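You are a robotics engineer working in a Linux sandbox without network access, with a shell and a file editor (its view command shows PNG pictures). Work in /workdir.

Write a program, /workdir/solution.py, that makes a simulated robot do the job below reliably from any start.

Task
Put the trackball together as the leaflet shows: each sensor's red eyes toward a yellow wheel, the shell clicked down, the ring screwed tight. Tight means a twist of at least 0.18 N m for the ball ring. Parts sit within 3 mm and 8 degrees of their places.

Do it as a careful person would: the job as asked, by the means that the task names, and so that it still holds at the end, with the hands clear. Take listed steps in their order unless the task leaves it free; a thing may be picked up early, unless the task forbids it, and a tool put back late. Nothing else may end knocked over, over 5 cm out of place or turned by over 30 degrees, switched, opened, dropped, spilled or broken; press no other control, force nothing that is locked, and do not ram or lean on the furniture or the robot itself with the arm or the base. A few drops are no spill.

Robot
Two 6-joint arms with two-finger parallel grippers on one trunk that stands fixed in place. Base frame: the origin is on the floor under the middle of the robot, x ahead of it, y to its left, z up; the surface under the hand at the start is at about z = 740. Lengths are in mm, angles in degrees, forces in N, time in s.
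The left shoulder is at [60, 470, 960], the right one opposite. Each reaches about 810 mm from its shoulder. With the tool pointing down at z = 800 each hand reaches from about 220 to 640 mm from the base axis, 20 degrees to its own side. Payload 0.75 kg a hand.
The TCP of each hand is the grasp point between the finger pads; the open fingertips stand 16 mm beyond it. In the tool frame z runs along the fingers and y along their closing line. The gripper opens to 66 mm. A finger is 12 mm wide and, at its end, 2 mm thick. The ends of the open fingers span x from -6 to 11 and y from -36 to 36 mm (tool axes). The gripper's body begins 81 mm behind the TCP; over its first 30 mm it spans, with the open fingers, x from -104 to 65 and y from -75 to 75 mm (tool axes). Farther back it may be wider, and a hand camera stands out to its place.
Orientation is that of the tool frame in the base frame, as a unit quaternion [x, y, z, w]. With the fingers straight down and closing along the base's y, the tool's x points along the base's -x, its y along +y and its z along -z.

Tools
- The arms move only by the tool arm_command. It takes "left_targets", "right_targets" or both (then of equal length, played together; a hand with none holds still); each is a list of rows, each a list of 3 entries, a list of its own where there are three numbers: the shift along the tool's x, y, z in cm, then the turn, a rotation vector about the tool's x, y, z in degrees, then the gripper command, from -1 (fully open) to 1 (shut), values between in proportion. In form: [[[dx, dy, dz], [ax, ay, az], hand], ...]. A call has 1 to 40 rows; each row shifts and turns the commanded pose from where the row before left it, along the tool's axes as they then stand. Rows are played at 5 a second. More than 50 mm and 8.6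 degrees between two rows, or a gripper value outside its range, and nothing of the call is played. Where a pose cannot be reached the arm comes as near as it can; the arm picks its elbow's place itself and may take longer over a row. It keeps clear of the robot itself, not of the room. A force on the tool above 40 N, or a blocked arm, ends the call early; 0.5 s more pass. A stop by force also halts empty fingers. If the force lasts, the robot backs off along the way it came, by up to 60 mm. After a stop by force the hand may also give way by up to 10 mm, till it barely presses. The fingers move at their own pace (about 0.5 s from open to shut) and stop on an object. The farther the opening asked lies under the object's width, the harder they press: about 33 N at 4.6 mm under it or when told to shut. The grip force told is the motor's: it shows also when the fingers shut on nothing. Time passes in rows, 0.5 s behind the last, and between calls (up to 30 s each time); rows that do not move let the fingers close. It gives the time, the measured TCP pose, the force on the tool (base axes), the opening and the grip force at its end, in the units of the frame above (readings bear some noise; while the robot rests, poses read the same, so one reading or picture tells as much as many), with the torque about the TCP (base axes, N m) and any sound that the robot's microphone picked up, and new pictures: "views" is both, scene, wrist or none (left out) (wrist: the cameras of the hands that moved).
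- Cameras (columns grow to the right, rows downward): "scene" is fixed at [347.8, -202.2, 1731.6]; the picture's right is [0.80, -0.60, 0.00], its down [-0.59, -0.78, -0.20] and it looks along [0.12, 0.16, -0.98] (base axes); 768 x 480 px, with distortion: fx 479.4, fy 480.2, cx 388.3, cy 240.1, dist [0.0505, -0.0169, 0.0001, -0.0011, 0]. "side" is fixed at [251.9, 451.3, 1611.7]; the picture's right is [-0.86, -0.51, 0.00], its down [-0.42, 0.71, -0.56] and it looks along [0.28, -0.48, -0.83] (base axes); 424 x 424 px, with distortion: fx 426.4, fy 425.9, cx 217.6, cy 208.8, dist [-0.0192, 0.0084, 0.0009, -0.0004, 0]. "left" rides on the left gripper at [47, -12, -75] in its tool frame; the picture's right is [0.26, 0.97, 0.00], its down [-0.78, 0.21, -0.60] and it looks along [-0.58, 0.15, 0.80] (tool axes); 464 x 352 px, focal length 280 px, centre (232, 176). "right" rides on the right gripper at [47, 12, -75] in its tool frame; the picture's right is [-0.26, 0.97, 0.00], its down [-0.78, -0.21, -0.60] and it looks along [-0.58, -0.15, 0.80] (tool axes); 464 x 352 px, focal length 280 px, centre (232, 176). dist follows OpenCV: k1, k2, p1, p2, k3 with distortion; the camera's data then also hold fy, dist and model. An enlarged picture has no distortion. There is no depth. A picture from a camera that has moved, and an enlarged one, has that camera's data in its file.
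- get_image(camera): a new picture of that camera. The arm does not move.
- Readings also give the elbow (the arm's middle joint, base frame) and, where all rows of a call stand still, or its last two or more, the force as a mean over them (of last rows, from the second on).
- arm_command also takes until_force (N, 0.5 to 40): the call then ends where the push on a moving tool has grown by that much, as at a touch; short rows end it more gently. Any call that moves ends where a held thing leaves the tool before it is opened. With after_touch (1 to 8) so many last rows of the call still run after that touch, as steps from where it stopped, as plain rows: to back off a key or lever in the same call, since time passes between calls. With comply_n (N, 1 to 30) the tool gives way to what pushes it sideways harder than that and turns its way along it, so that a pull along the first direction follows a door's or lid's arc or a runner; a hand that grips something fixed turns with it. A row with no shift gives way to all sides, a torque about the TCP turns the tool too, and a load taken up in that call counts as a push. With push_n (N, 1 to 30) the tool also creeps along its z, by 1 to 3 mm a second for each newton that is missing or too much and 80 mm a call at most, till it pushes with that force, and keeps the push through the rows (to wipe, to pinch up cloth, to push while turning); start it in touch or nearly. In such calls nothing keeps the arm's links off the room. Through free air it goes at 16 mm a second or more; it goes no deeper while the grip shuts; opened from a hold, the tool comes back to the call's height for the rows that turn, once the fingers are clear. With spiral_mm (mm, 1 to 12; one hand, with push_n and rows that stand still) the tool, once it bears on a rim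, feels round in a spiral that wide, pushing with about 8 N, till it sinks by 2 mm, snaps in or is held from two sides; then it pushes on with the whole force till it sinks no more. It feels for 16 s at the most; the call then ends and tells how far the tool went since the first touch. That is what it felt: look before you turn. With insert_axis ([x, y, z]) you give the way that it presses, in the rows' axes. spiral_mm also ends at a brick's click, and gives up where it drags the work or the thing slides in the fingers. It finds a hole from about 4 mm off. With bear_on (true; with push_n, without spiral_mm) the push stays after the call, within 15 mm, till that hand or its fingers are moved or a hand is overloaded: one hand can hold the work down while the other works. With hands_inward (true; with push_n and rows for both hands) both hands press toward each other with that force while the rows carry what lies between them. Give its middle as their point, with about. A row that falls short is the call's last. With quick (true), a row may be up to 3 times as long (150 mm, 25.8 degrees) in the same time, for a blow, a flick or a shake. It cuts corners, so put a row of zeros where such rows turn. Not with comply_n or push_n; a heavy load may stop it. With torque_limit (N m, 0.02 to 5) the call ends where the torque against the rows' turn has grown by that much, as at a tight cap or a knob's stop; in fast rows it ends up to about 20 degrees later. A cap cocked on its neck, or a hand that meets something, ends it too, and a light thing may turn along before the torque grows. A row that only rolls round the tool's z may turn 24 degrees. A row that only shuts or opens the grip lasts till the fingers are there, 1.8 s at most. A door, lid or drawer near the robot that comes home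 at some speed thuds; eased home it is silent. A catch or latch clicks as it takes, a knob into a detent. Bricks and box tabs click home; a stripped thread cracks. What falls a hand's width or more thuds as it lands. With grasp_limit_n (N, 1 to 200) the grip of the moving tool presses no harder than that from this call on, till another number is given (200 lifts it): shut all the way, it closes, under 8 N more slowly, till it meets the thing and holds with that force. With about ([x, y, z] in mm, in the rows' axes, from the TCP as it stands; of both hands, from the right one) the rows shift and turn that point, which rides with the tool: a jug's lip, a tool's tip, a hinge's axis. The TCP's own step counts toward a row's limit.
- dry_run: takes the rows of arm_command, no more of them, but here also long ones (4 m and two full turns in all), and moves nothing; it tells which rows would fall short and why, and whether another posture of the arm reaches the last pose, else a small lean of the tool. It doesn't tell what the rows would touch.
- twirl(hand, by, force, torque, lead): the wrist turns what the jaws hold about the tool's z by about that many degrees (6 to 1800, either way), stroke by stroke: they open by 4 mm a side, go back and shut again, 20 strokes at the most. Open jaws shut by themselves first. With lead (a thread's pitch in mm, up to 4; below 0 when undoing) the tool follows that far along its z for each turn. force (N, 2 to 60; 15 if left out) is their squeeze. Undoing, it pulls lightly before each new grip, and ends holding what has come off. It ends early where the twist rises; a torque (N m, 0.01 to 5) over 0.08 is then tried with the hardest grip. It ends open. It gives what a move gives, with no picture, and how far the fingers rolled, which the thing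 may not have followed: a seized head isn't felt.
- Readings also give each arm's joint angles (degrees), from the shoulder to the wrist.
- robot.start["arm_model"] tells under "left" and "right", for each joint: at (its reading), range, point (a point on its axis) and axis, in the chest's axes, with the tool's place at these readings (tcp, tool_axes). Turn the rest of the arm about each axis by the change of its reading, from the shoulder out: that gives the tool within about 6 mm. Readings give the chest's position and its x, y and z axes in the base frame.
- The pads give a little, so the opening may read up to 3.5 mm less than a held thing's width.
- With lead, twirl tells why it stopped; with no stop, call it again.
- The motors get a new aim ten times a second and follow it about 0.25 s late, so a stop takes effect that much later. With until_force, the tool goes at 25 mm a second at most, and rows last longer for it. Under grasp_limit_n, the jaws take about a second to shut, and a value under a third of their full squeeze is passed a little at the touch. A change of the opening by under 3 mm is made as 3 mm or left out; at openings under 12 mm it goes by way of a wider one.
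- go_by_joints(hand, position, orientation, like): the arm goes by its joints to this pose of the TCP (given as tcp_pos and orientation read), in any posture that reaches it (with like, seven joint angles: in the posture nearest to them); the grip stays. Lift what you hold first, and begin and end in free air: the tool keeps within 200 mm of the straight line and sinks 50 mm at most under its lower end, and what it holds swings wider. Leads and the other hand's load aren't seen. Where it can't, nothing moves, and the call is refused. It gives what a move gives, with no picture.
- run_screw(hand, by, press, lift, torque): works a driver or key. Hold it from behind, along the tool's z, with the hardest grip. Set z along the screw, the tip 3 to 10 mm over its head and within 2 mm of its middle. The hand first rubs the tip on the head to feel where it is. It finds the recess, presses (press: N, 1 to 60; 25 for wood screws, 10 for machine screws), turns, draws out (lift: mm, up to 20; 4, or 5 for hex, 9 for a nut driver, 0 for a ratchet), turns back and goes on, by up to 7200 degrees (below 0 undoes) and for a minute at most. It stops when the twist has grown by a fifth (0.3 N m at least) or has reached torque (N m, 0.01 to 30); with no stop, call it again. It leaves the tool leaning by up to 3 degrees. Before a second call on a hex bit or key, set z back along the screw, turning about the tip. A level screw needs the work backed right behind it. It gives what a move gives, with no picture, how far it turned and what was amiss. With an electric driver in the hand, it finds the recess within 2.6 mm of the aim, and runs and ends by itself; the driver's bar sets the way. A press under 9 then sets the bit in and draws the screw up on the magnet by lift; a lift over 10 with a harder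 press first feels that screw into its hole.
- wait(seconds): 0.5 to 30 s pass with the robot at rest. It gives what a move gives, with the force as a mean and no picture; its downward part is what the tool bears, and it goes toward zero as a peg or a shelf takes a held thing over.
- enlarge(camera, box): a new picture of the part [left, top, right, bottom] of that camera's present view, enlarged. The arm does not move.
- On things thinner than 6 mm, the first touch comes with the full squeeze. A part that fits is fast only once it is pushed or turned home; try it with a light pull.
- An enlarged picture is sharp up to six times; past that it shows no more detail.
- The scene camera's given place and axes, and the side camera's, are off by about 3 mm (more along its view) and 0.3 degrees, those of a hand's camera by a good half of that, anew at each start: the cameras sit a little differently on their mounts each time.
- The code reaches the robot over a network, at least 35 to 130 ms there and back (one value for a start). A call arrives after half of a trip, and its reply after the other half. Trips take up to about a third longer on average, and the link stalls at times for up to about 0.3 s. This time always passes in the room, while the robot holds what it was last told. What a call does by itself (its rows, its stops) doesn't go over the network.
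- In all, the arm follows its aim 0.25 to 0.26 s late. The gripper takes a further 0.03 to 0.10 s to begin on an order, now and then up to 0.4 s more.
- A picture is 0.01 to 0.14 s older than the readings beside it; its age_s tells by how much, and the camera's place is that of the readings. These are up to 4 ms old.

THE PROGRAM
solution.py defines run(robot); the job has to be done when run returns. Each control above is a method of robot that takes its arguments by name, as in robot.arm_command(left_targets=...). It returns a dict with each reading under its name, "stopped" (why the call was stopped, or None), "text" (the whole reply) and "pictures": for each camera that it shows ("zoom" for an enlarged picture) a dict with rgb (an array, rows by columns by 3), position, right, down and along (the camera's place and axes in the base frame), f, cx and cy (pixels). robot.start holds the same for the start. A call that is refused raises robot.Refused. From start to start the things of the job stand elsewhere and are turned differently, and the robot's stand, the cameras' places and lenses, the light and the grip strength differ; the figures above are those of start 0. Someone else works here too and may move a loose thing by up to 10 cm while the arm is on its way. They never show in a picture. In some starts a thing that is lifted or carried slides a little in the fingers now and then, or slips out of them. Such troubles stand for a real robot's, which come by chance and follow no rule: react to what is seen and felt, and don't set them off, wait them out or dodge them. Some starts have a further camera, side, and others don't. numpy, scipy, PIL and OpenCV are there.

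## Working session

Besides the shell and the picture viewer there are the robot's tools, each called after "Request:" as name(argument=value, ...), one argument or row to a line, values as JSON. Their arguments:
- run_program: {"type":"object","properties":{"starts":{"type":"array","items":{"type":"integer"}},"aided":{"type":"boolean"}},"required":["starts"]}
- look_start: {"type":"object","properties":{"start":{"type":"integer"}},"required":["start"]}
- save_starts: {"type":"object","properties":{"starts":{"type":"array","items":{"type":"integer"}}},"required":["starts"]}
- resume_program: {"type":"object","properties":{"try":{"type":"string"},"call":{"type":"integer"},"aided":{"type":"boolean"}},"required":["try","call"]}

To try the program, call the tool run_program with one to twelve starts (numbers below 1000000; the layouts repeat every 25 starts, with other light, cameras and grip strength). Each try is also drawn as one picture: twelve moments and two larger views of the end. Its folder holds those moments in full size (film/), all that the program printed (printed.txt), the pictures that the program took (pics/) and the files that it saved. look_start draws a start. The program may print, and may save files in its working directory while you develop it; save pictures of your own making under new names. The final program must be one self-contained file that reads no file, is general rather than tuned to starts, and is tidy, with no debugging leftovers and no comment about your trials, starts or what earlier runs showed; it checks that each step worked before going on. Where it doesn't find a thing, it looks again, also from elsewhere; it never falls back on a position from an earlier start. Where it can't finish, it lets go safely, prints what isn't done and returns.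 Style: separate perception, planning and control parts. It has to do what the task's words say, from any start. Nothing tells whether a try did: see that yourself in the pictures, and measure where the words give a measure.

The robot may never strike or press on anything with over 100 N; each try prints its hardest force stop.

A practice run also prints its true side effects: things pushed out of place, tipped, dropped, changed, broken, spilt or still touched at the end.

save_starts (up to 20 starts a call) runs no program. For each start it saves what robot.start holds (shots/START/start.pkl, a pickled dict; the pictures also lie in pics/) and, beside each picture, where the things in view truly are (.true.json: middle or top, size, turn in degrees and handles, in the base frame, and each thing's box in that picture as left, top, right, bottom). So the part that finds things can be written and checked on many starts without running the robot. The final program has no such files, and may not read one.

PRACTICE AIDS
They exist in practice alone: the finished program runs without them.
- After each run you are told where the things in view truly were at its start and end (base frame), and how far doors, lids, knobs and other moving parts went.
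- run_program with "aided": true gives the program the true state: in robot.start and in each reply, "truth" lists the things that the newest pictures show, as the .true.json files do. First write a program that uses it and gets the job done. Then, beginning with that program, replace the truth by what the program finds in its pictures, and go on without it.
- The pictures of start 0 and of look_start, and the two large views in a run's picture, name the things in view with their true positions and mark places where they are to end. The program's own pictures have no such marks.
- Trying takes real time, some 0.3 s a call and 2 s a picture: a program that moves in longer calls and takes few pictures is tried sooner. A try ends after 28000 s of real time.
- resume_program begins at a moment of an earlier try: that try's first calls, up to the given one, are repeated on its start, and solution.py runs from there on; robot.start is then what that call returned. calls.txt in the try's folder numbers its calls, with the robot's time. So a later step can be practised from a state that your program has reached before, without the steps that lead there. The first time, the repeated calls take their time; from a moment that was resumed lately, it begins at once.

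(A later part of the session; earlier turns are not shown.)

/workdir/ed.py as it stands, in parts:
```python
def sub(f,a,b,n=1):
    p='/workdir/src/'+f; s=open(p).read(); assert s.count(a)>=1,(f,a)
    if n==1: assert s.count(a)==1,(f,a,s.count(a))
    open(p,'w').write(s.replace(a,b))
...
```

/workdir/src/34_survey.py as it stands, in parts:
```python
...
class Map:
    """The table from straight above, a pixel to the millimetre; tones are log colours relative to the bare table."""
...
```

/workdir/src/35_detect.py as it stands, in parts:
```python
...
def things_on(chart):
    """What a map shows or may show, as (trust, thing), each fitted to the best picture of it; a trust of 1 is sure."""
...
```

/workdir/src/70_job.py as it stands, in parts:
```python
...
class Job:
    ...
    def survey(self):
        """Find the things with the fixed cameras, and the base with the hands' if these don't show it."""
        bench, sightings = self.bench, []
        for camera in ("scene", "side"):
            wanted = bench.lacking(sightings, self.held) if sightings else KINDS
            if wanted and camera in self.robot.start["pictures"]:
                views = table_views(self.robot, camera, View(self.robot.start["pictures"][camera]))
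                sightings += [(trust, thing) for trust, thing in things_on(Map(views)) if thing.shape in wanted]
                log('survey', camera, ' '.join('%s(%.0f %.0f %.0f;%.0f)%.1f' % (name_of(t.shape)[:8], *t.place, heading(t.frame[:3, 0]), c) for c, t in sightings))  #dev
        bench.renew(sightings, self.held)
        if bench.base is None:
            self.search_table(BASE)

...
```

```bash
cd /workdir && cat src/38_bench.py src/36_handcam.py src/34_survey.py src/35_detect.py
```

```text
# ----------------------------------------------------------------------------- perception: what is known of the bench

class Seat:
    def __init__(self, shape, frame):
        self.shape, self.frame = shape, frame
        self.filled = self.doubtful = False

    def holds(self, frame):
        """Whether a part with this pose in the base's frame sits in the seat."""
        miss = inv(self.frame) @ frame
        if self.shape is RING:
            return np.linalg.norm(miss[:2, 3]) < 1.6 and -RING_TRAVEL - 1.5 < miss[2, 3] < 1.3 and angle(miss[:3, 2], Z) < 4
        askew = 0.0 if self.shape is BALL else angle(miss[:3, 0] * (np.sign(miss[0, 0]) if self.shape is IDLER else 1), X)
        return np.linalg.norm(miss[:3, 3]) < 2.7 and askew < 6 and (self.shape is not SENSOR or angle(miss[:3, 2], Z) < 6)


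class Bench:
    """The base with its seats in the leaflet's order, the other things on the table, and those that a close look has missed."""

    def __init__(self):
        self.base, self.things, self.missed = None, [], []
        self.inspected = self.tight = False
        self.inner = [Seat(ENCODER, frame) for frame in ENCODER_SEATS] + [Seat(IDLER, IDLER_SEAT)]
        self.inner += [Seat(SENSOR, frame) for frame in SENSOR_SEATS]
        self.shell, self.ball, self.ring = Seat(SHELL, SHELL_SEAT), Seat(BALL, BALL_SEAT), Seat(RING, RING_SEAT)
        self.seats = self.inner + [self.shell, self.ball, self.ring]

    @property
    def empty(self):
        return [seat for seat in self.seats if not seat.filled]

    @property
    def neck(self):
        return apply(self.base.frame, (0, NECK, 0))

    def part_in(self, seat):
        return Thing(seat.shape, self.base.frame @ seat.frame)

    def loose(self, shape):
        return [thing for thing in self.things if thing.shape is shape]

    def bodies(self, *without):
        """All that stands on the table, less the given things and the parts in the given seats."""
        things = [thing for thing in (*self.things, self.base) if thing not in without]
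        return [thing.body for thing in things + [self.part_in(s) for s in self.seats if s.filled and s not in without]]

    def is_seated(self, seat, frame):
        return seat.holds(inv(self.base.frame) @ frame)

    def account_for(self, seat, frame):
        """Note a part that is seen at this pose (None: not at all) as being in the seat, or else as loose."""
        seat.filled, seat.doubtful = frame is not None and self.is_seated(seat, frame), False
        if frame is not None and not seat.filled:
            self.things.append(Thing(seat.shape, frame))

    def covers_base(self, thing):
        return self.base is not None and np.linalg.norm((thing.place - self.base.place)[:2]) < 70

    @property
    def mark(self):
        """The shape by which the base is known from above."""
        return SHELL if self.shell.filled else BASE

    def spare(self, shape, held):
        """How many things of a kind should be in sight on the table."""
        used = [seat.shape for seat in self.seats if seat.filled] + [thing.shape for thing in held] + [BASE] * self.shell.filled
        return 1 if shape is self.mark else KINDS[shape].count - used.count(shape)

    def lacking(self, sightings, held):
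        """The kinds of parts of which too few have been seen for sure."""
        sure = [thing.shape for trust, thing in sightings if trust >= 1]
        sure += [BASE for trust, thing in sightings if trust >= 1 and thing.shape is SHELL and self.covers_base(thing)]
        return {shape for shape in KINDS if shape not in FIXTURES and sure.count(shape) < self.spare(shape, held)}

    def renew(self, sightings, held):
        """Take over the sure sightings, and as many of the others and of the things known before as are lacking."""
        known = self.things + ([self.part_in(self.shell) if self.shell.filled else self.base] if self.base else [])
        rated = [(trust * 0.3 ** sum(is_same(thing, missed) for missed in self.missed), thing)
                 for trust, thing in sightings + [(0.9, thing) for thing in known]]
        found = []
        for trust, thing in sorted(rated, key=lambda sighting: -sighting[0]):
            alike = [other for other in found if other.shape is thing.shape]
            most = KINDS[thing.shape].count if trust >= 1 else self.spare(thing.shape, held)
            if trust >= LEAST_TRUST and len(alike) < most and not any(is_same(thing, other) for other in alike):
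                found.append(thing)
        mark = next((thing for thing in found if thing.shape is self.mark), None)
        if mark is not None:
            self.base = Thing(BASE, flat(*mark.place[:2], TABLE, heading(mark.frame[:3, 0])))
        self.things = [thing for thing in found if thing is not mark]
# ----------------------------------------------------------------------------- perception: the hand's camera

def hand_view(arm, points=None, margin=0.0):
    """A picture from the hand; with points, enlarged to hold them and a margin in mm around them."""
    frame = arm.hand @ arm.mount
    if points is None:
        return View(arm.robot.get_image(camera=arm.side)["pictures"][arm.side], frame)
    whole = View(arm.robot.start["pictures"][arm.side], frame)
    pixels, pad = whole.project(points), margin * whole.scale(np.mean(points, 0))
    low, high = np.clip([pixels.min(0) - pad, pixels.max(0) + pad], 0, whole.size)
    half = np.clip(((high - low) / whole.size).max(), 1 / 6, 1) * whole.size / 2
    middle = np.clip((low + high) / 2, half, whole.size - half)
    box = np.r_[middle - half, middle + half].round().astype(int).tolist()
    return View(arm.robot.enlarge(camera=arm.side, box=box)["pictures"]["zoom"], frame)


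def view_of(arm, thing, margin):
    return hand_view(arm, apply(thing.frame, thing.shape.corners), margin)


def own_fingers(arm):
    return [(fingers(arm.opening), arm.hand)]


def calibrate_mount(arm):
    """Find how the camera sits by the look of the fingers at two openings; returns whether that worked."""
    seen, slack = [], (6, 6, 6, 0.35, 0.35, 0.35)
    for opening in (16.0, 50.0):
        arm.grip(opening)
        seen.append((View(hand_view(arm).picture, arm.mount), fingers(arm.opening)))
    guesses = [matches(view, shape, [np.eye(4)], (), 5.0, slack)[0].frame for view, shape in seen]
    best = max((fit_shapes(seen, guess, (), (6, 4, 3), slack, 700) for guess in guesses), key=lambda fit: fit.score)
    log('mount', arm.side, '%.2f' % best.score, rel(np.eye(4), best.frame))  #dev
    if best.score > 0.55:
        arm.mount = inv(best.frame) @ arm.mount
    return best.score > 0.55


def turned(spins, pitches=(0,)):
    return [pose(rotation=turn(Z * spin) @ turn(Y * pitch)) for spin in spins for pitch in pitches]


# The ways in which a thing may lie when only its level pose is known.
LIES = {ENCODER: turned((-6, 6), (-12, 6, 22)), IDLER: turned((-12, 0, 12), (-22, 0, 22)), SENSOR: turned((-6, 0, 6, 174, 180, 186)),
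        SHELL: turned((-4, 4)), BASE: turned((-4, 4)), BALL: [], RING: turned(range(0, 360, 60), (17,))}
ROUND_ABOUT = {ENCODER: X, IDLER: X, RING: Z}
LEAST_LIKENESS = 0.25


def level(frame):
    return flat(*frame[:3, 3], heading(frame[:3, 0]))


def steadied(shape, frame, before):
    """The frame without any turn that the shape's roundness hides."""
    if shape not in ROUND_ABOUT:
        return frame
    axis = ROUND_ABOUT[shape]
    return pose(frame[:3, 3], turn_between(before[:3, :3] @ axis, frame[:3, :3] @ axis) @ before[:3, :3])


def rough_guesses(thing):
    return [thing.frame] + [level(thing.frame) @ lie for lie in LIES[thing.shape]]


def locate(view, shape, guesses, others, radius, swing=False, least_score=0.5, least_count=25):
    """Where a view shows the shape, at most about radius mm from one of the guesses; None if it doesn't."""
    if shape is SENSOR:
        fits, least_score = board_matches(view, guesses, others, radius), max(least_score, 0.56)
    else:
        slack = (0.6 * radius,) * 3 + (0.01 if shape is BALL else 3 + 0.4 * radius,) * 3
        fits = matches(view, shape, guesses, others, radius, slack, swing)
    likenesses = [likeness(view, shape, fit.frame, others) for fit in fits]
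    fit, alike = max(zip(fits, likenesses), key=lambda pair: pair[0].score + 0.5 * pair[1])
    note(view, shape, guesses, others, fit, radius, swing, 's%.2f l%.2f /%d' % (fit.score, alike, len(fits)))  #dev
    if fit.score < least_score or fit.count < least_count or alike < LEAST_LIKENESS and (fit.score < 0.85 or fit.count < 100):
        return None
    return steadied(shape, fit.frame, guesses[0])


def find_on(view, shape, base, others):
    """Where a view shows the shape lying anywhere on the base, or None."""
    height = 16 + KINDS[shape].rise
    guesses = [base.frame @ flat(0, 0, height, yaw) for yaw in range(0, 360, 15 if shape is not BALL else 360)]
    rough = matches(view, shape, guesses, [], 80, (10, 10, 10, 15, 15, 15))
    fits = [locate(view, shape, rough_guesses(Thing(shape, fit.frame)), others, 10, least_score=0.65) for fit in rough[:4]]
    taken = [frame[:3, 3] for other, frame in others if other is shape]
    return next((fit for fit in fits if fit is not None and all(np.linalg.norm(fit[:3, 3] - place) > 8 for place in taken)), None)
# ----------------------------------------------------------------------------- perception: the table from above

TABLE_XS, TABLE_YS = (176, 720), (-520, 540)


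def table_views(robot, camera, whole, detail=1.4):
    """Enlarged parts of a camera's whole view that cover the table with about so many pixels to the millimetre."""
    points = grid(TABLE_XS, TABLE_YS, TABLE, 20.0)
    points = points[whole.inside(whole.project(points))]
    pixels, size = whole.project(points), whole.size * min(1.0, whole.scale(np.median(points, 0)) / detail)
    views = []
    for top in covering(pixels[:, 1], size[1], whole.size[1]):
        band = pixels[(pixels[:, 1] >= top) & (pixels[:, 1] <= top + size[1])]
        for left in covering(band[:, 0], size[0], whole.size[0]):
            box = np.r_[left, top, left + size[0], top + size[1]].round().astype(int).tolist()
            picture = robot.enlarge(camera=camera, box=box)["pictures"]["zoom"]
            views.append(View(picture, whole.frame))
    return views


def covering(values, length, limit):
    """Where the fewest overlapping stretches of that length begin that cover the values."""
    low, high = values.min(), max(values.max() - length, values.min())
    return np.clip(np.linspace(low, high, int(np.ceil((high - low) / (0.95 * length))) + 1), 0, limit - length)


class Map:
    """The table from straight above, a pixel to the millimetre; tones are log colours relative to the bare table."""

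    HEIGHT = TABLE + 12

    def __init__(self, views, in_the_way=()):
        self.views = views
        xs, ys = np.meshgrid(np.arange(*TABLE_XS), np.arange(*TABLE_YS), indexing="ij")
        points = np.stack([xs, ys, np.full(xs.shape, self.HEIGHT)], -1)
        log, depth = np.zeros(points.shape, np.float32), np.zeros(xs.shape)
        for view in views:
            pixels = view.project(points)
            inside = np.minimum(pixels + 1, view.size - pixels).min(-1)
            tile = np.log(sample(view.rgb, pixels).astype(np.float32) + DARK_LEVEL)
            shared = (inside > 1) & (depth > 1)
            if shared.sum() > 200:
                tile += np.median(log[shared] - tile[shared], 0)
            log[inside > depth] = tile[inside > depth]
            depth = np.maximum(depth, inside)
        hidden = first_hits(views[0], views[0].project(points).reshape(-1, 2), in_the_way)[1].reshape(depth.shape) >= 0
        self.seen = (depth > 0) & ~hidden
        self.tones = (log - self.bare_table(log)) * self.seen[..., None]
        self.cues = colour_cues(self.tones) | edge_cues(self.tones, self.seen)

    def cue(self, name, height, blur):
        """A cue where it belongs if it lies at that height over the table."""
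        if name == "edge":
            return self.cue("edge cos", height, blur) + 1j * self.cue("edge sin", height, blur)
        x, y, z = self.views[0].frame[:3, 3] - (TABLE_XS[0], TABLE_YS[0], 0)
        scale = (z - TABLE - height) / (z - self.HEIGHT)
        warp = np.array([[scale, 0, y * (1 - scale)], [0, scale, x * (1 - scale)]])
        return cv2.GaussianBlur(cv2.warpAffine(self.cues[name], warp, self.seen.shape[::-1]), (0, 0), blur)

    def view_of(self, point):
        return max(self.views, key=lambda view: np.minimum(view.project(point), view.size - view.project(point)).min())

    def erase(self, thing, values):
        """Set cues to these values where a thing has been found."""
        eye, corners = self.views[0].frame[:3, 3], apply(thing.frame, thing.shape.corners)
        points = eye + (corners - eye) * (eye[2] - self.HEIGHT) / np.maximum(eye[2] - corners[:, 2:], 20)
        outline = cv2.convexHull((points[:, 1::-1] - (TABLE_YS[0], TABLE_XS[0])).round().astype(np.int32))
        for name, value in values.items():
            cv2.fillConvexPoly(self.cues[name], outline, value)
            cv2.polylines(self.cues[name], [outline], True, value, 15 if thing.shape is LEAFLET else 4)

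    def bare_table(self, log):
        """The table's log colour, filled in smoothly under the things on it."""
        small, seen = log[::8, ::8], self.seen[::8, ::8]
        table = np.median(small[seen], 0) * np.ones_like(small)
        for blur, band in ((20, 0.3), (12, 0.2), (7, 0.14), (5, 0.1), (4, 0.1)):
            miss = small - table
            tint = np.linalg.norm(miss - miss.mean(-1, keepdims=True), axis=-1)
            weight = (seen * np.exp(-(miss.mean(-1) / band) ** 2 - (tint / 0.035) ** 2))[..., None].astype(np.float32)
            table = table + cv2.GaussianBlur(weight * miss, (0, 0), blur) / (cv2.GaussianBlur(weight, (0, 0), blur)[..., None] + 0.03)
        return cv2.resize(table, log.shape[1::-1])
# ----------------------------------------------------------------------------- perception: finding the things

def colour_cues(tones):
    """For each kind of surface, how much every pixel of a map looks like it."""
    light, warm = tones.mean(-1), tones[..., 0] - tones[..., 2]
    green = tones[..., 1] - (tones[..., 0] + tones[..., 2]) / 2
    plain = ramp(np.abs(warm), 0.3, 0.16) * ramp(np.abs(green), 0.17, 0.09)
    return {"dark": ramp(light, -0.45, -0.75) * plain,
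            "dim": ramp(light, 0.1, -0.1) * plain,
            "pale": ramp(light, -0.45, -0.15) * plain,
            "bright": ramp(light - cv2.GaussianBlur(light, (0, 0), 7), 0.0, 0.05) * plain,
            "blue": ramp(warm, -0.1, -0.22),
            "holder": ramp(warm, -0.1, -0.22),
            "red": ramp(warm, 0.2, 0.5) * ramp(green, -0.1, -0.25),
            "yellow": cv2.dilate(ramp(warm, 0.2, 0.55) * ramp(green, -0.05, 0.05), np.ones((3, 3))),
            "green": cv2.dilate(ramp(green, 0.08, 0.2) * ramp(warm, 0.2, 0.0), np.ones((3, 3)))}


def edge_cues(tones, seen):
    """Cosine and sine of twice the direction across the edges of a map; both fade to nothing away from edges."""
    dx, dy = np.gradient(cv2.GaussianBlur(tones, (0, 0), 0.6), axis=(0, 1))
    xx, yy, xy = (cv2.GaussianBlur((a * b).mean(-1), (0, 0), 0.8) for a, b in ((dx, dx), (dy, dy), (dx, dy)))
    scale = xx + yy + max(0.01 ** 2, 5 * np.median((xx + yy)[seen]))
    return {"edge cos": (xx - yy) / scale, "edge sin": 2 * xy / scale}


def border(half_x, half_y, count=5, middle=(0, 0)):
    """Points along a rectangle, each with the direction across it."""
    along = np.linspace(-0.8, 0.8, count)
    return np.r_[across(spots(along * half_x, (-half_y, half_y)) + middle, 90), across(spots((-half_x, half_x), along * half_y) + middle, 0)]


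def rim(radius, count, middle=(0, 0)):
    return across(circle(radius, count) + middle, np.arange(count) * 360 / count)


def across(points, directions):
    return np.insert(points, 2, directions, axis=1)


def holder_marks(half_width):
    return [("holder", 8, border(half_width - 7, 72, 6)), ("holder", 8, border(40, 40, 3)),
            ("-holder", 10, border(half_width + 8, 96, 6)), ("edge", 10, border(half_width, 85, 6))]


HOLDERS = (ROLLER_HOLDER, SHELL_HOLDER)
YAWS = {**dict.fromkeys((*HOLDERS, LEAFLET), (-135, -45)), BALL: (0, 1), RING: (0, 1), IDLER: (0, 180), SENSOR: (0, 180)}

# What a thing shows from above: a cue (with "-", its absence), its height over the table, and where it shows.
MARKS = {
    BASE: [("edge", 8, border(53, 65.5, 6)), ("dim", 8, spots((-35, 35), (-30, 5, 50))), ("green", 10, spots((-37, -14, 14, 37), (-50,)))],
    SHELL: [("edge", 35, border(55, 67.5, 6)), ("pale", 36, border(40, 35, 3, (0, 15))),
            ("edge", 40, np.r_[rim(20.5, 12, (0, NECK)), rim(25, 12, (0, NECK))]),
            ("edge", 38, np.r_[border(19.8, 10.7, 2, (-25.2, -49.7)), border(19.8, 10.7, 2, (25.2, -49.7))])],
    BALL: [("red", 30, circle(14, 8)), ("red", 30, circle(6, 3)), ("-red", 30, circle(25, 8))],
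    RING: [("edge", 17, rim(26.3, 20)), ("edge", 17, rim(17.3, 16)), ("blue", 17, circle(21.5, 12))],
    ENCODER: [("dark", 15, spots((-4, 2, 8, 14), (-2, 2))), ("yellow", 17, spots((-21,), (-6, 0, 6))),
              ("-dark", 15, spots((-2, 5, 12), (-11, 11)))],
    IDLER: [("bright", 12, spots((-7, 0, 7), (-2.5, 2.5))), ("-bright", 12, spots((-7, 0, 7), (-8.5, 8.5))),
            ("-blue", 12, spots((-14, -7, 0, 7, 14), (0,))), ("edge", 12, across(spots((-11, 11), (-3.5, 0, 3.5)), 0)),
            *[("edge", 12, across(spots((-7, -2, 2, 7), (s * 6,)), 90)) for s in SIDES]],
    SENSOR: [("green", 24, spots((0,), (-9, -3, 3, 9))), ("-green", 24, circle(22, 8))],
    ROLLER_HOLDER: holder_marks(85),
    SHELL_HOLDER: holder_marks(110),
    LEAFLET: [("edge", 2, across(spots(range(-200, 201, 20), (0,)), 90)), ("-edge", 2, across(spots((-228, -218, 218, 228), (0,)), 90)),
              ("pale", 8, spots(range(-200, 201, 20), (5,))), ("pale", 0, spots(range(-200, 201, 20), (-25,)))],
}


def candidates(chart, shape, count):
    """The places where the map looks most like the shape's marks: (score, x, y, yaw), the best first."""
    size = np.abs(shape.corners[:, :2]).max()
    step, pad = (1, 40) if size < 27 else (3, 240)
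    layers = [np.pad(chart.cue(name.strip("-"), height, 0.4 * step + 0.3), pad) for name, height, _ in MARKS[shape]]
    rows, columns = chart.seen.shape
    best, best_yaw = 0.0, 0.0
    for yaw in np.arange(*YAWS.get(shape, (-180, 180)), min(250 // size, 10)):
        score = 1.0
        for layer, (name, _, points) in zip(layers, MARKS[shape]):
            offsets = np.round(points[:, :2] @ turn(Z * yaw)[:2, :2].T).astype(int) + pad
            phases = np.exp(-2j * np.radians(points[:, -1] + yaw)).tolist() if "edge" in name else [1] * len(points)
            total = sum(phase * layer[i:i + rows:step, j:j + columns:step] for phase, (i, j) in zip(phases, offsets))
            share = np.maximum(total.real / len(points), 0)
            score = score * (1 - share if name[0] == "-" else share)
        best, best_yaw = np.maximum(best, score), np.where(score > best, yaw, best_yaw)
    peaks = np.argwhere((best == ndimage.maximum_filter(best, int(max(size, 20) / step))) & (best > 0.002))
    found = []
    for i, j in sorted(peaks.tolist(), key=lambda peak: -best[tuple(peak)]):
        x, y = TABLE_XS[0] + i * step, TABLE_YS[0] + j * step
        if len(found) < count and all(np.hypot(x - other[1], y - other[2]) > 10 for other in found):
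            found.append((best[i, j], x, y, best_yaw[i, j]))
    return found


# The kinds of things in the order in which they are sought; sure is the score from which a find is trusted,
# rise the height of the thing's origin over what it lies on.
Kind = collections.namedtuple("Kind", "name count sure rise")
KINDS = {SHELL: Kind("shell", 1, 0.1, 0), BASE: Kind("base", 1, 0.4, 0), LEAFLET: Kind("leaflet", 1, 0.45, 0),
         ROLLER_HOLDER: Kind("roller holder", 1, 0.45, 0), SHELL_HOLDER: Kind("shell holder", 1, 0.12, 0),
         BALL: Kind("ball", 1, 0.4, 19), RING: Kind("ring", 1, 0.35, 0), ENCODER: Kind("encoder roller", 2, 0.6, 8),
         SENSOR: Kind("sensor", 2, 0.6, 12), IDLER: Kind("idler roller", 1, 0.13, 6)}
FIXTURES = (*HOLDERS, LEAFLET)
LEAST_TRUST = 0.35


def support(things, x, y):
    """The height of the table or holder under a point."""
    on_holder = any(t.shape in HOLDERS and t.shape.clearance(apply(inv(t.frame), [(x, y, t.place[2] + 5)]))[0] < 0 for t in things)
    return TABLE + 10 * on_holder


def things_on(chart):
    """What a map shows or may show, as (trust, thing), each fitted to the best picture of it; a trust of 1 is sure."""
    sightings, things = [], []
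    for shape, kind in KINDS.items():
        for rank, (score, x, y, yaw) in enumerate(candidates(chart, shape, kind.count + 2)):
            trust = score / kind.sure if rank < kind.count else min(score / kind.sure, 0.8)
            if trust < (1 if shape in FIXTURES else LEAST_TRUST):
                break
            height = TABLE + 8 * (shape is SHELL) if shape in (*FIXTURES, BASE, SHELL) else support(things, x, y)
            frame = flat(x, y, height + kind.rise, yaw)
            if shape not in (LEAFLET, SENSOR):
                others = [thing.body for thing in things if thing.shape is SHELL and shape in HOLDERS]
                frame = matches(chart.view_of(frame[:3, 3]), shape, [frame], others, 9, (40, 40, 0.1, 0.1, 0.1, 20))[0].frame
            sightings.append((trust, Thing(shape, frame)))
            if trust >= 1:
                things.append(sightings[-1][1])
                chart.erase(things[-1], {"holder": 0.0} if shape in HOLDERS else dict.fromkeys(chart.cues, 0.0) | {"holder": 0.6})
    return sightings


def is_same(thing, other):
    return thing.shape is other.shape and gap(thing.frame, other.frame)[0] < 20
```

```bash
cd /workdir && export OMP_NUM_THREADS=1 OPENBLAS_NUM_THREADS=1 && cat ed.py && python - <<'EOF'
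from ed import *
sub('70_job.py','''        for camera in ("scene", "side"):
            wanted''','''        for camera, most_trust in (("scene", np.inf), ("side", 0.85)):
            wanted''')
sub('70_job.py','''sightings += [(trust, thing) for trust, thing in things_on(Map(views)) if thing.shape in wanted]''','''sightings += [(min(trust, most_trust), thing) for trust, thing in things_on(Map(views)) if thing.shape in wanted]''')
EOF
python build.py; cp -r src src_ctx10a; cat src/50_grips.py src/52_lanes.py src/45_room.py src/05_const.py
```

```text
def sub(f,a,b,n=1):
    p='/workdir/src/'+f; s=open(p).read(); assert s.count(a)>=1,(f,a)
    if n==1: assert s.count(a)==1,(f,a,s.count(a))
    open(p,'w').write(s.replace(a,b))
def block(f,start,end,new):
    p='/workdir/src/'+f; s=open(p).read(); assert s.count(start)==1,(f,start,s.count(start)); i=s.index(start); j=s.index(end,i+1) if end else len(s)
    open(p,'w').write(s[:i]+new+s[j:])
2147 lines dev
# ----------------------------------------------------------------------------- planning: grips

class Handling:
    """How a kind of thing is gripped and seated. Grips and turns are lists of (cost, pose in the thing's frame).

    Turns leave the thing as good as it was; twists are turns that it makes by itself as the fingers close.
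    The fingertips are clear of it at clear mm over their grip. It is let go drop mm over its seat, after being
    lined up entry mm higher.
    """

    def __init__(self, width, openings, grips, turns=None, twists=None, clear=12.0, entry=10.5, drop=0.0):
        self.width, self.openings, self.grips = width, openings, sorted(grips, key=cost_of)
        self.turns = turns or [(0.0, np.eye(4))]
        self.twists = twists or self.turns
        self.clear, self.entry, self.drop = clear, entry, drop

    def holds(self, opening):
        return self.width - 4.0 < opening < self.width + 1.2


def cost_of(option):
    return option[0]


def either_way(*sizes):
    return [0] + [side * size for size in sizes for side in SIDES]


def grips_at(point, depth, spins, pitches, cost=0.0, frame=np.eye(4)):
    """Grips from above with the fingertips so deep beyond a point, pitched about their closing line."""
    return [(cost + 0.7 * abs(pitch), frame @ pose(point, turn(Z * spin) @ turn(Y * pitch) @ DOWN) @ pose(Z * depth))
            for spin in spins for pitch in pitches]


def roller_grips(middle, shifts):
    return [grip for shift, depth in itertools.product(shifts, (4.0, 2.5))
            for grip in grips_at((middle + shift, 0, 0), depth, (0, 180), either_way(12, 24), abs(shift) + 7 * (4 - depth))]


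def endwise(length):
    grips = [grip for shift in either_way(2.5) for grip in grips_at((0, shift, 0), 2.5, (90, 270), (0,), 2 * abs(shift))]
    return Handling(length, (length + 13, length + 8), grips, rolls(either_way(12, 24, 36)))


def rolls(angles, spins=(0,)):
    return [(0.6 * abs(roll), pose(rotation=turn(Z * spin) @ turn(X * roll))) for roll in angles for spin in spins]


def free(frames):
    return [(0.0, frame) for frame in frames]


def handles(width, places, spins, depths):
    """Parts of the base, each given by a seat and a place along it, by which the base can be dragged."""
    grips = [grip for (seat, x), depth in itertools.product(places, depths)
             for grip in grips_at((x, 0, -depth), 0.0, spins, either_way(10, 18, 24, 30, 36), 3 * (depths[0] - depth), seat)]
    return Handling(width, (width + 13, width + 9), grips)


HANDLINGS = {
    ENCODER: Handling(12.0, (24, 20, 17), roller_grips(4.75, either_way(5)), rolls(either_way(10, 20, 30, 40))),
    IDLER: Handling(12.0, (24, 20, 17), roller_grips(0, (0,)), rolls(either_way(10, 20, 30, 40), (0, 180))),
    SENSOR: Handling(24.0, (36, 32), grips_at((0, 0, 5), 4.0, (0, 180), either_way(8, 16, 24, 32)),
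                     twists=rolls(either_way(5, 10)), clear=13.0, entry=11.5),
    SHELL: Handling(45.4, (58, 54), grips_at((0, NECK, 27.2), 0.0, range(0, 360, 30), (0,))
                    + grips_at((0, NECK, 27.9), 0.0, range(0, 360, 30), either_way(8, 15)[1:]), clear=8.0, entry=8.0),
    BALL: Handling(38.1, (54, 47), grips_at((0, 0, 0), 4.0, (0,), (0,)), free(turned(range(0, 360, 30), either_way(12, 24, 36))),
                   clear=14.0, entry=8.5, drop=14.5),
    RING: Handling(53.2, (66, 61), grips_at((0, 0, 3), 0.0, (0,), either_way(12, 24)), free(turned(range(0, 360, 20))),
                   clear=10.0, entry=6.0),
}
HANDLES = [handles(12.7, [(IDLER_SEAT, -16.3), (IDLER_SEAT, 16.3)] + [(seat, 24.8) for seat in ENCODER_SEATS], (0, 180), (6, 3)),
           handles(7.65, [(IDLER_SEAT, -16.3), (IDLER_SEAT, 16.3)] + [(seat, 24.8) for seat in ENCODER_SEATS], (90, 270), (6, 3)),
           handles(40.2, [(IDLER_SEAT, 0.0)], (90, 270), (6, 3)),
           handles(30.2, [(seat, -0.5) for seat in SENSOR_SEATS], (0, 180), (8.5,))]
BY_THE_WHEEL = Handling(20.0, (32, 27), grips_at((-21.2, 0, 0), 4.0, (0, 180), either_way(12, 24)), rolls(either_way(10, 20, 30)), clear=16.0)
MAKESHIFTS = {ENCODER: [endwise(52.0), BY_THE_WHEEL], IDLER: [endwise(35.0)]}
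RESTS_ON_THE_TABLE = (ENCODER, IDLER, SHELL, RING)
DETOUR = 70.0

Stance = collections.namedtuple("Stance", "cost hand opening")
Pick = collections.namedtuple("Pick", "cost arm thing handling grip offset opening progress")


def above(hand, height):
    """The hand drawn back upward in the plane of its fingers."""
    return shifted(hand, unit(Z - hand[2, 1] * hand[:3, 1]) * height)


def best_stance(arm, options, handling, bodies, limit=np.inf):
    """The cheapest of the (cost, hand) options that is in reach and leaves room for the fingers, or None."""
    best = None
    strained = [(cost + 0.3 * angle(hand[:3, 2], -Z) + arm.chain.stretch(hand), hand) for cost, hand in options]
    for cost, hand in sorted(strained, key=cost_of):
        if cost >= limit:
            break
        if not arm.chain.works_at(hand, above(hand, 35)) or room(above(hand, 1.5), handling.width, bodies)[0] < -0.5:
            continue
        for rank, opening in enumerate(handling.openings):
            tips, body = np.min([room(above(hand, height), opening, bodies) for height in (1.5, 10)], 0)
            total = cost + 6 * rank + 4 * max(0, 3.5 - tips) ** 2 + max(0, 20 - body)
            if tips > -0.8 and body > 5 and total < limit:
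                best, limit = Stance(total, hand, opening), total
    return best


def plan_seating(arm, goal, grip, bodies, limit=np.inf, keenness=0.0):
    """How to stand the hand to let go of a part, held in this grip, at its goal; keenness is against turning the hand."""
    handling, now = HANDLINGS[goal.shape], arm.hand
    hands = [(2 * cost, shifted(goal.frame, Z * handling.drop) @ spin @ grip) for cost, spin in handling.turns]
    return best_stance(arm, [(cost + keenness * gap(now, hand)[1], hand) for cost, hand in hands], handling, bodies, limit)


def plan_pick(arm, thing, handling, bodies, onward, dislike):
    """The cheapest way to take a thing, or None.

    onward(grip, limit) gives the cost of going on with a grip and how far, from 0 to 1, that gets the thing;
    dislike(hand) gives a further cost of the hand's pose.
    """
    best, limit = None, np.inf
    for cost, grip in handling.grips:
        hands = [(extra, thing.frame @ twist @ grip) for extra, twist in handling.twists]
        stance = best_stance(arm, [(extra + dislike(hand), hand) for extra, hand in hands], handling, bodies, limit - cost)
        if stance is not None:
            further, progress = onward(grip, limit - cost - stance.cost)
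            if cost + stance.cost + further < limit:
                limit = cost + stance.cost + further
                best = Pick(limit, arm, thing, handling, grip, inv(thing.frame) @ stance.hand, stance.opening, progress)
    return best


def plan_fetch(arm, part, bench, seat, dislike):
    """How to take a part for a seat, if need be by way of a free spot on the table; with no seat, only for that spot."""
    bodies = bench.bodies(part)
    detour = DETOUR if part.shape in RESTS_ON_THE_TABLE else np.inf

    def onward(grip, limit):
        stance = seat and plan_seating(arm, bench.part_in(seat), grip, bodies, min(limit, detour))
        return (stance.cost, 1) if stance else (detour, 0)

    picks = [plan_pick(arm, part, HANDLINGS[part.shape], bodies, onward, dislike)]
    if not (picks[0] and picks[0].cost < detour):
        picks += [plan_pick(arm, part, makeshift, bodies, lambda grip, limit: (detour + 10, 0), dislike)
                  for makeshift in MAKESHIFTS.get(part.shape, ())]
    return cheapest(picks)


def plan_glimpse(arm, thing):
    """A grip that heeds no other thing, from over which the thing can be looked at."""
    return plan_pick(arm, thing, HANDLINGS[thing.shape], [], lambda grip, limit: (0.0, 0), lambda hand: 0.0)


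def cheapest(plans):
    return min(filter(None, plans), key=cost_of, default=None)


def plan_screw_grip(arm, bench, height):
    """The hand, turned as it is now, with its last joint's axis on the neck's and the fingertips at that height."""
    axes = inv(bench.base.frame)[:3, :3] @ arm.hand[:3, :3]
    return bench.base.frame @ pose((0, NECK, height), turn_between(axes[:, 2], -Z) @ axes) @ pose(X * TIP[0, 3])
# ----------------------------------------------------------------------------- planning: ways and spots on the table

WORK_SPOT = np.array([295.0, 35.0, TABLE])
BASE_RIM = np.r_[grid((-55, 55), (-67, -67), 0, 6.0), grid((-55, 55), (67, 67), 0, 6.0),
                 grid((-55, -55), (-67, 67), 0, 6.0), grid((55, 55), (-67, 67), 0, 6.0)]


class Floor:
    """How far each point of the table lies from the nearest body and from the table's near edge."""

    def __init__(self, bodies):
        bare = np.ones((np.ptp(TABLE_XS), np.ptp(TABLE_YS)), np.uint8)
        bare[0] = 0
        for shape, frame in bodies:
            cv2.fillConvexPoly(bare, cv2.convexHull(self.cells(apply(frame, shape.corners))[:, ::-1].copy()), 0)
        self.distance = cv2.distanceTransform(bare, cv2.DIST_L2, 5)

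    @staticmethod
    def cells(points):
        return (points[..., :2] - (TABLE_XS[0], TABLE_YS[0])).round().astype(np.int32)

    def clearance(self, points):
        cells = np.clip(self.cells(points), 0, np.array(self.distance.shape) - 1)
        return self.distance[cells[..., 0], cells[..., 1]]


def plan_lane(bench):
    """Shifts, 20 mm or so apart, that slide the base past the other things to where both arms reach all of it."""
    floor, rim = Floor([thing.body for thing in bench.things]), apply(bench.base.frame, BASE_RIM)
    lanes = []
    for aside in grid((-10, 10), (-20, 20), 0, 15.0):
        goal = (WORK_SPOT + aside - bench.neck) * [1, 1, 0]
        count = int(np.linalg.norm(goal) / 20) + 2
        shares = np.arange(1, count + 1) / count
        for corner, swerve in itertools.product((0.15, 0.35, 0.6), either_way(10, 20, 35, 50, 70)):
            lane = np.outer(shares, goal) + np.outer(np.interp(shares, (0, corner, 1), (0, swerve, 0)), unit(np.cross(Z, goal)))
            clearance = floor.clearance(rim + lane[:, None]).min(1)
            lanes.append((np.linalg.norm(aside) + 0.5 * abs(swerve) / np.sqrt(corner) + (np.maximum(16 - clearance, 0) ** 2).sum(), lane))
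    return min(lanes, key=cost_of)[1]


def in_the_way(bench, lane):
    """The rollers that the base would run into along a lane."""
    rim = apply(bench.base.frame, BASE_RIM)
    rollers = bench.loose(ENCODER) + bench.loose(IDLER)
    floors = [Floor([roller.body]) for roller in rollers]
    return [roller for roller, floor in zip(rollers, floors)
            if floor.clearance(rim + lane[:, None]).min() < min(3.0, floor.clearance(rim).min() - 1)]


def plan_drag(arm, bench, lane, dislike):
    """How to take hold of the base so that the arm can follow all of the lane, or else a good part of it."""
    def onward(grip, limit):
        start = bench.base.frame @ grip
        for progress in (1.0, 0.6, 0.35):
            middle, end = (shifted(start, lane[int(share * progress * (len(lane) - 1))]) for share in (0.5, 1))
            if arm.chain.works_at(start, middle, end, above(end, 35)) and room(end, 26, [])[1] > 10:
                return 50 * (1 - progress), progress
        return np.inf, 0

    return cheapest(plan_pick(arm, bench.base, handle, bench.bodies(), onward, dislike) for handle in HANDLES)


def plan_laying_down(arm, bench):
    """How to stand the hand so that its load lies, as level as may be, on a free spot of the table; or None."""
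    shape, hold = arm.load.body
    size = np.linalg.norm(shape.corners[:, :2], axis=1).max()
    places = grid((220, 440), (arm.sign * 170, arm.sign * 400), TABLE, 10.0)
    cramp = np.maximum(size + 30 - Floor(bench.bodies()).clearance(places), 0)
    place = places[np.argmin(10 * cramp + np.linalg.norm(places[:, :2] - (300, arm.sign * 240), axis=1))]
    righting = turn_of(turn_between(inv(hold)[:3, 2], -Z))
    options = []
    for yaw, share in itertools.product(range(0, 360, 30), (0, 0.35, 0.7, 1)):
        lying = pose(place, turn(Z * yaw) @ turn(share * righting))
        lying = shifted(lying, Z * (TABLE + 2 - apply(lying, shape.corners)[:, 2].min()))
        options.append((2 * share * np.linalg.norm(righting), lying @ inv(hold)))
    return best_stance(arm, options, arm.handling, bench.bodies())
# ----------------------------------------------------------------------------- planning: room for the hand

def finger_points():
    """Points over one finger whose gripping face lies at y = 0."""
    rings = []
    for height in np.r_[0:24:2.0, 24:81:7.0]:
        xs, ys = (-5 - 0.37 * height, 5 + 0.2 * height), (0.09 * height, 2 + 0.445 * height)
        ring = grid(xs, ys, -height, 2.5 if height < 24 else 8.0)
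        rings.append(ring[np.isin(ring[:, 0], xs) | np.isin(ring[:, 1], ys)])
    return np.concatenate(rings)


FINGER_POINTS = finger_points()
BODY_POINTS = np.concatenate([grid((-107, 63), (-75, 75), z, 15.0) for z in (-99, -129)] + [grid((25, 85), (-45, 45), -82, 15.0)])


def room(hand, opening, bodies, reach=25.0):
    """How far the fingers, and how far the gripper's body, keep from the table, the robot's deck and the bodies."""
    side, bodies = FINGER_POINTS + Y * opening / 2, [*bodies, (DECK, np.eye(4))]
    return [distance(apply(hand, points), bodies, reach) for points in (np.r_[side, side * [1, -1, 1]], BODY_POINTS)]


def distance(points, bodies, reach=25.0):
    least = min(reach, points[:, 2].min() - TABLE)
    for shape, frame in bodies:
        local = apply(inv(frame), points)
        local = local[((local > shape.corners.min(0) - least) & (local < shape.corners.max(0) + least)).all(1)]
        if len(local):
            least = min(least, shape.clearance(local).min())
        if least < 0:
            break
    return least
DARK_LEVEL = 12.0
EDGE_LEVEL = 0.02
STRICT, WIDE, KEEP, FAINT = 0.03, 4.0, 4, 0.15
SCATTER = np.r_[np.zeros((1, 6)), np.random.default_rng(0).normal(size=(127, 6))]
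WIDTHS = (5, 4, 3, 2.5, 2, 1.5, 1.5)
REACHES = (18, 11, 6, 3)
```

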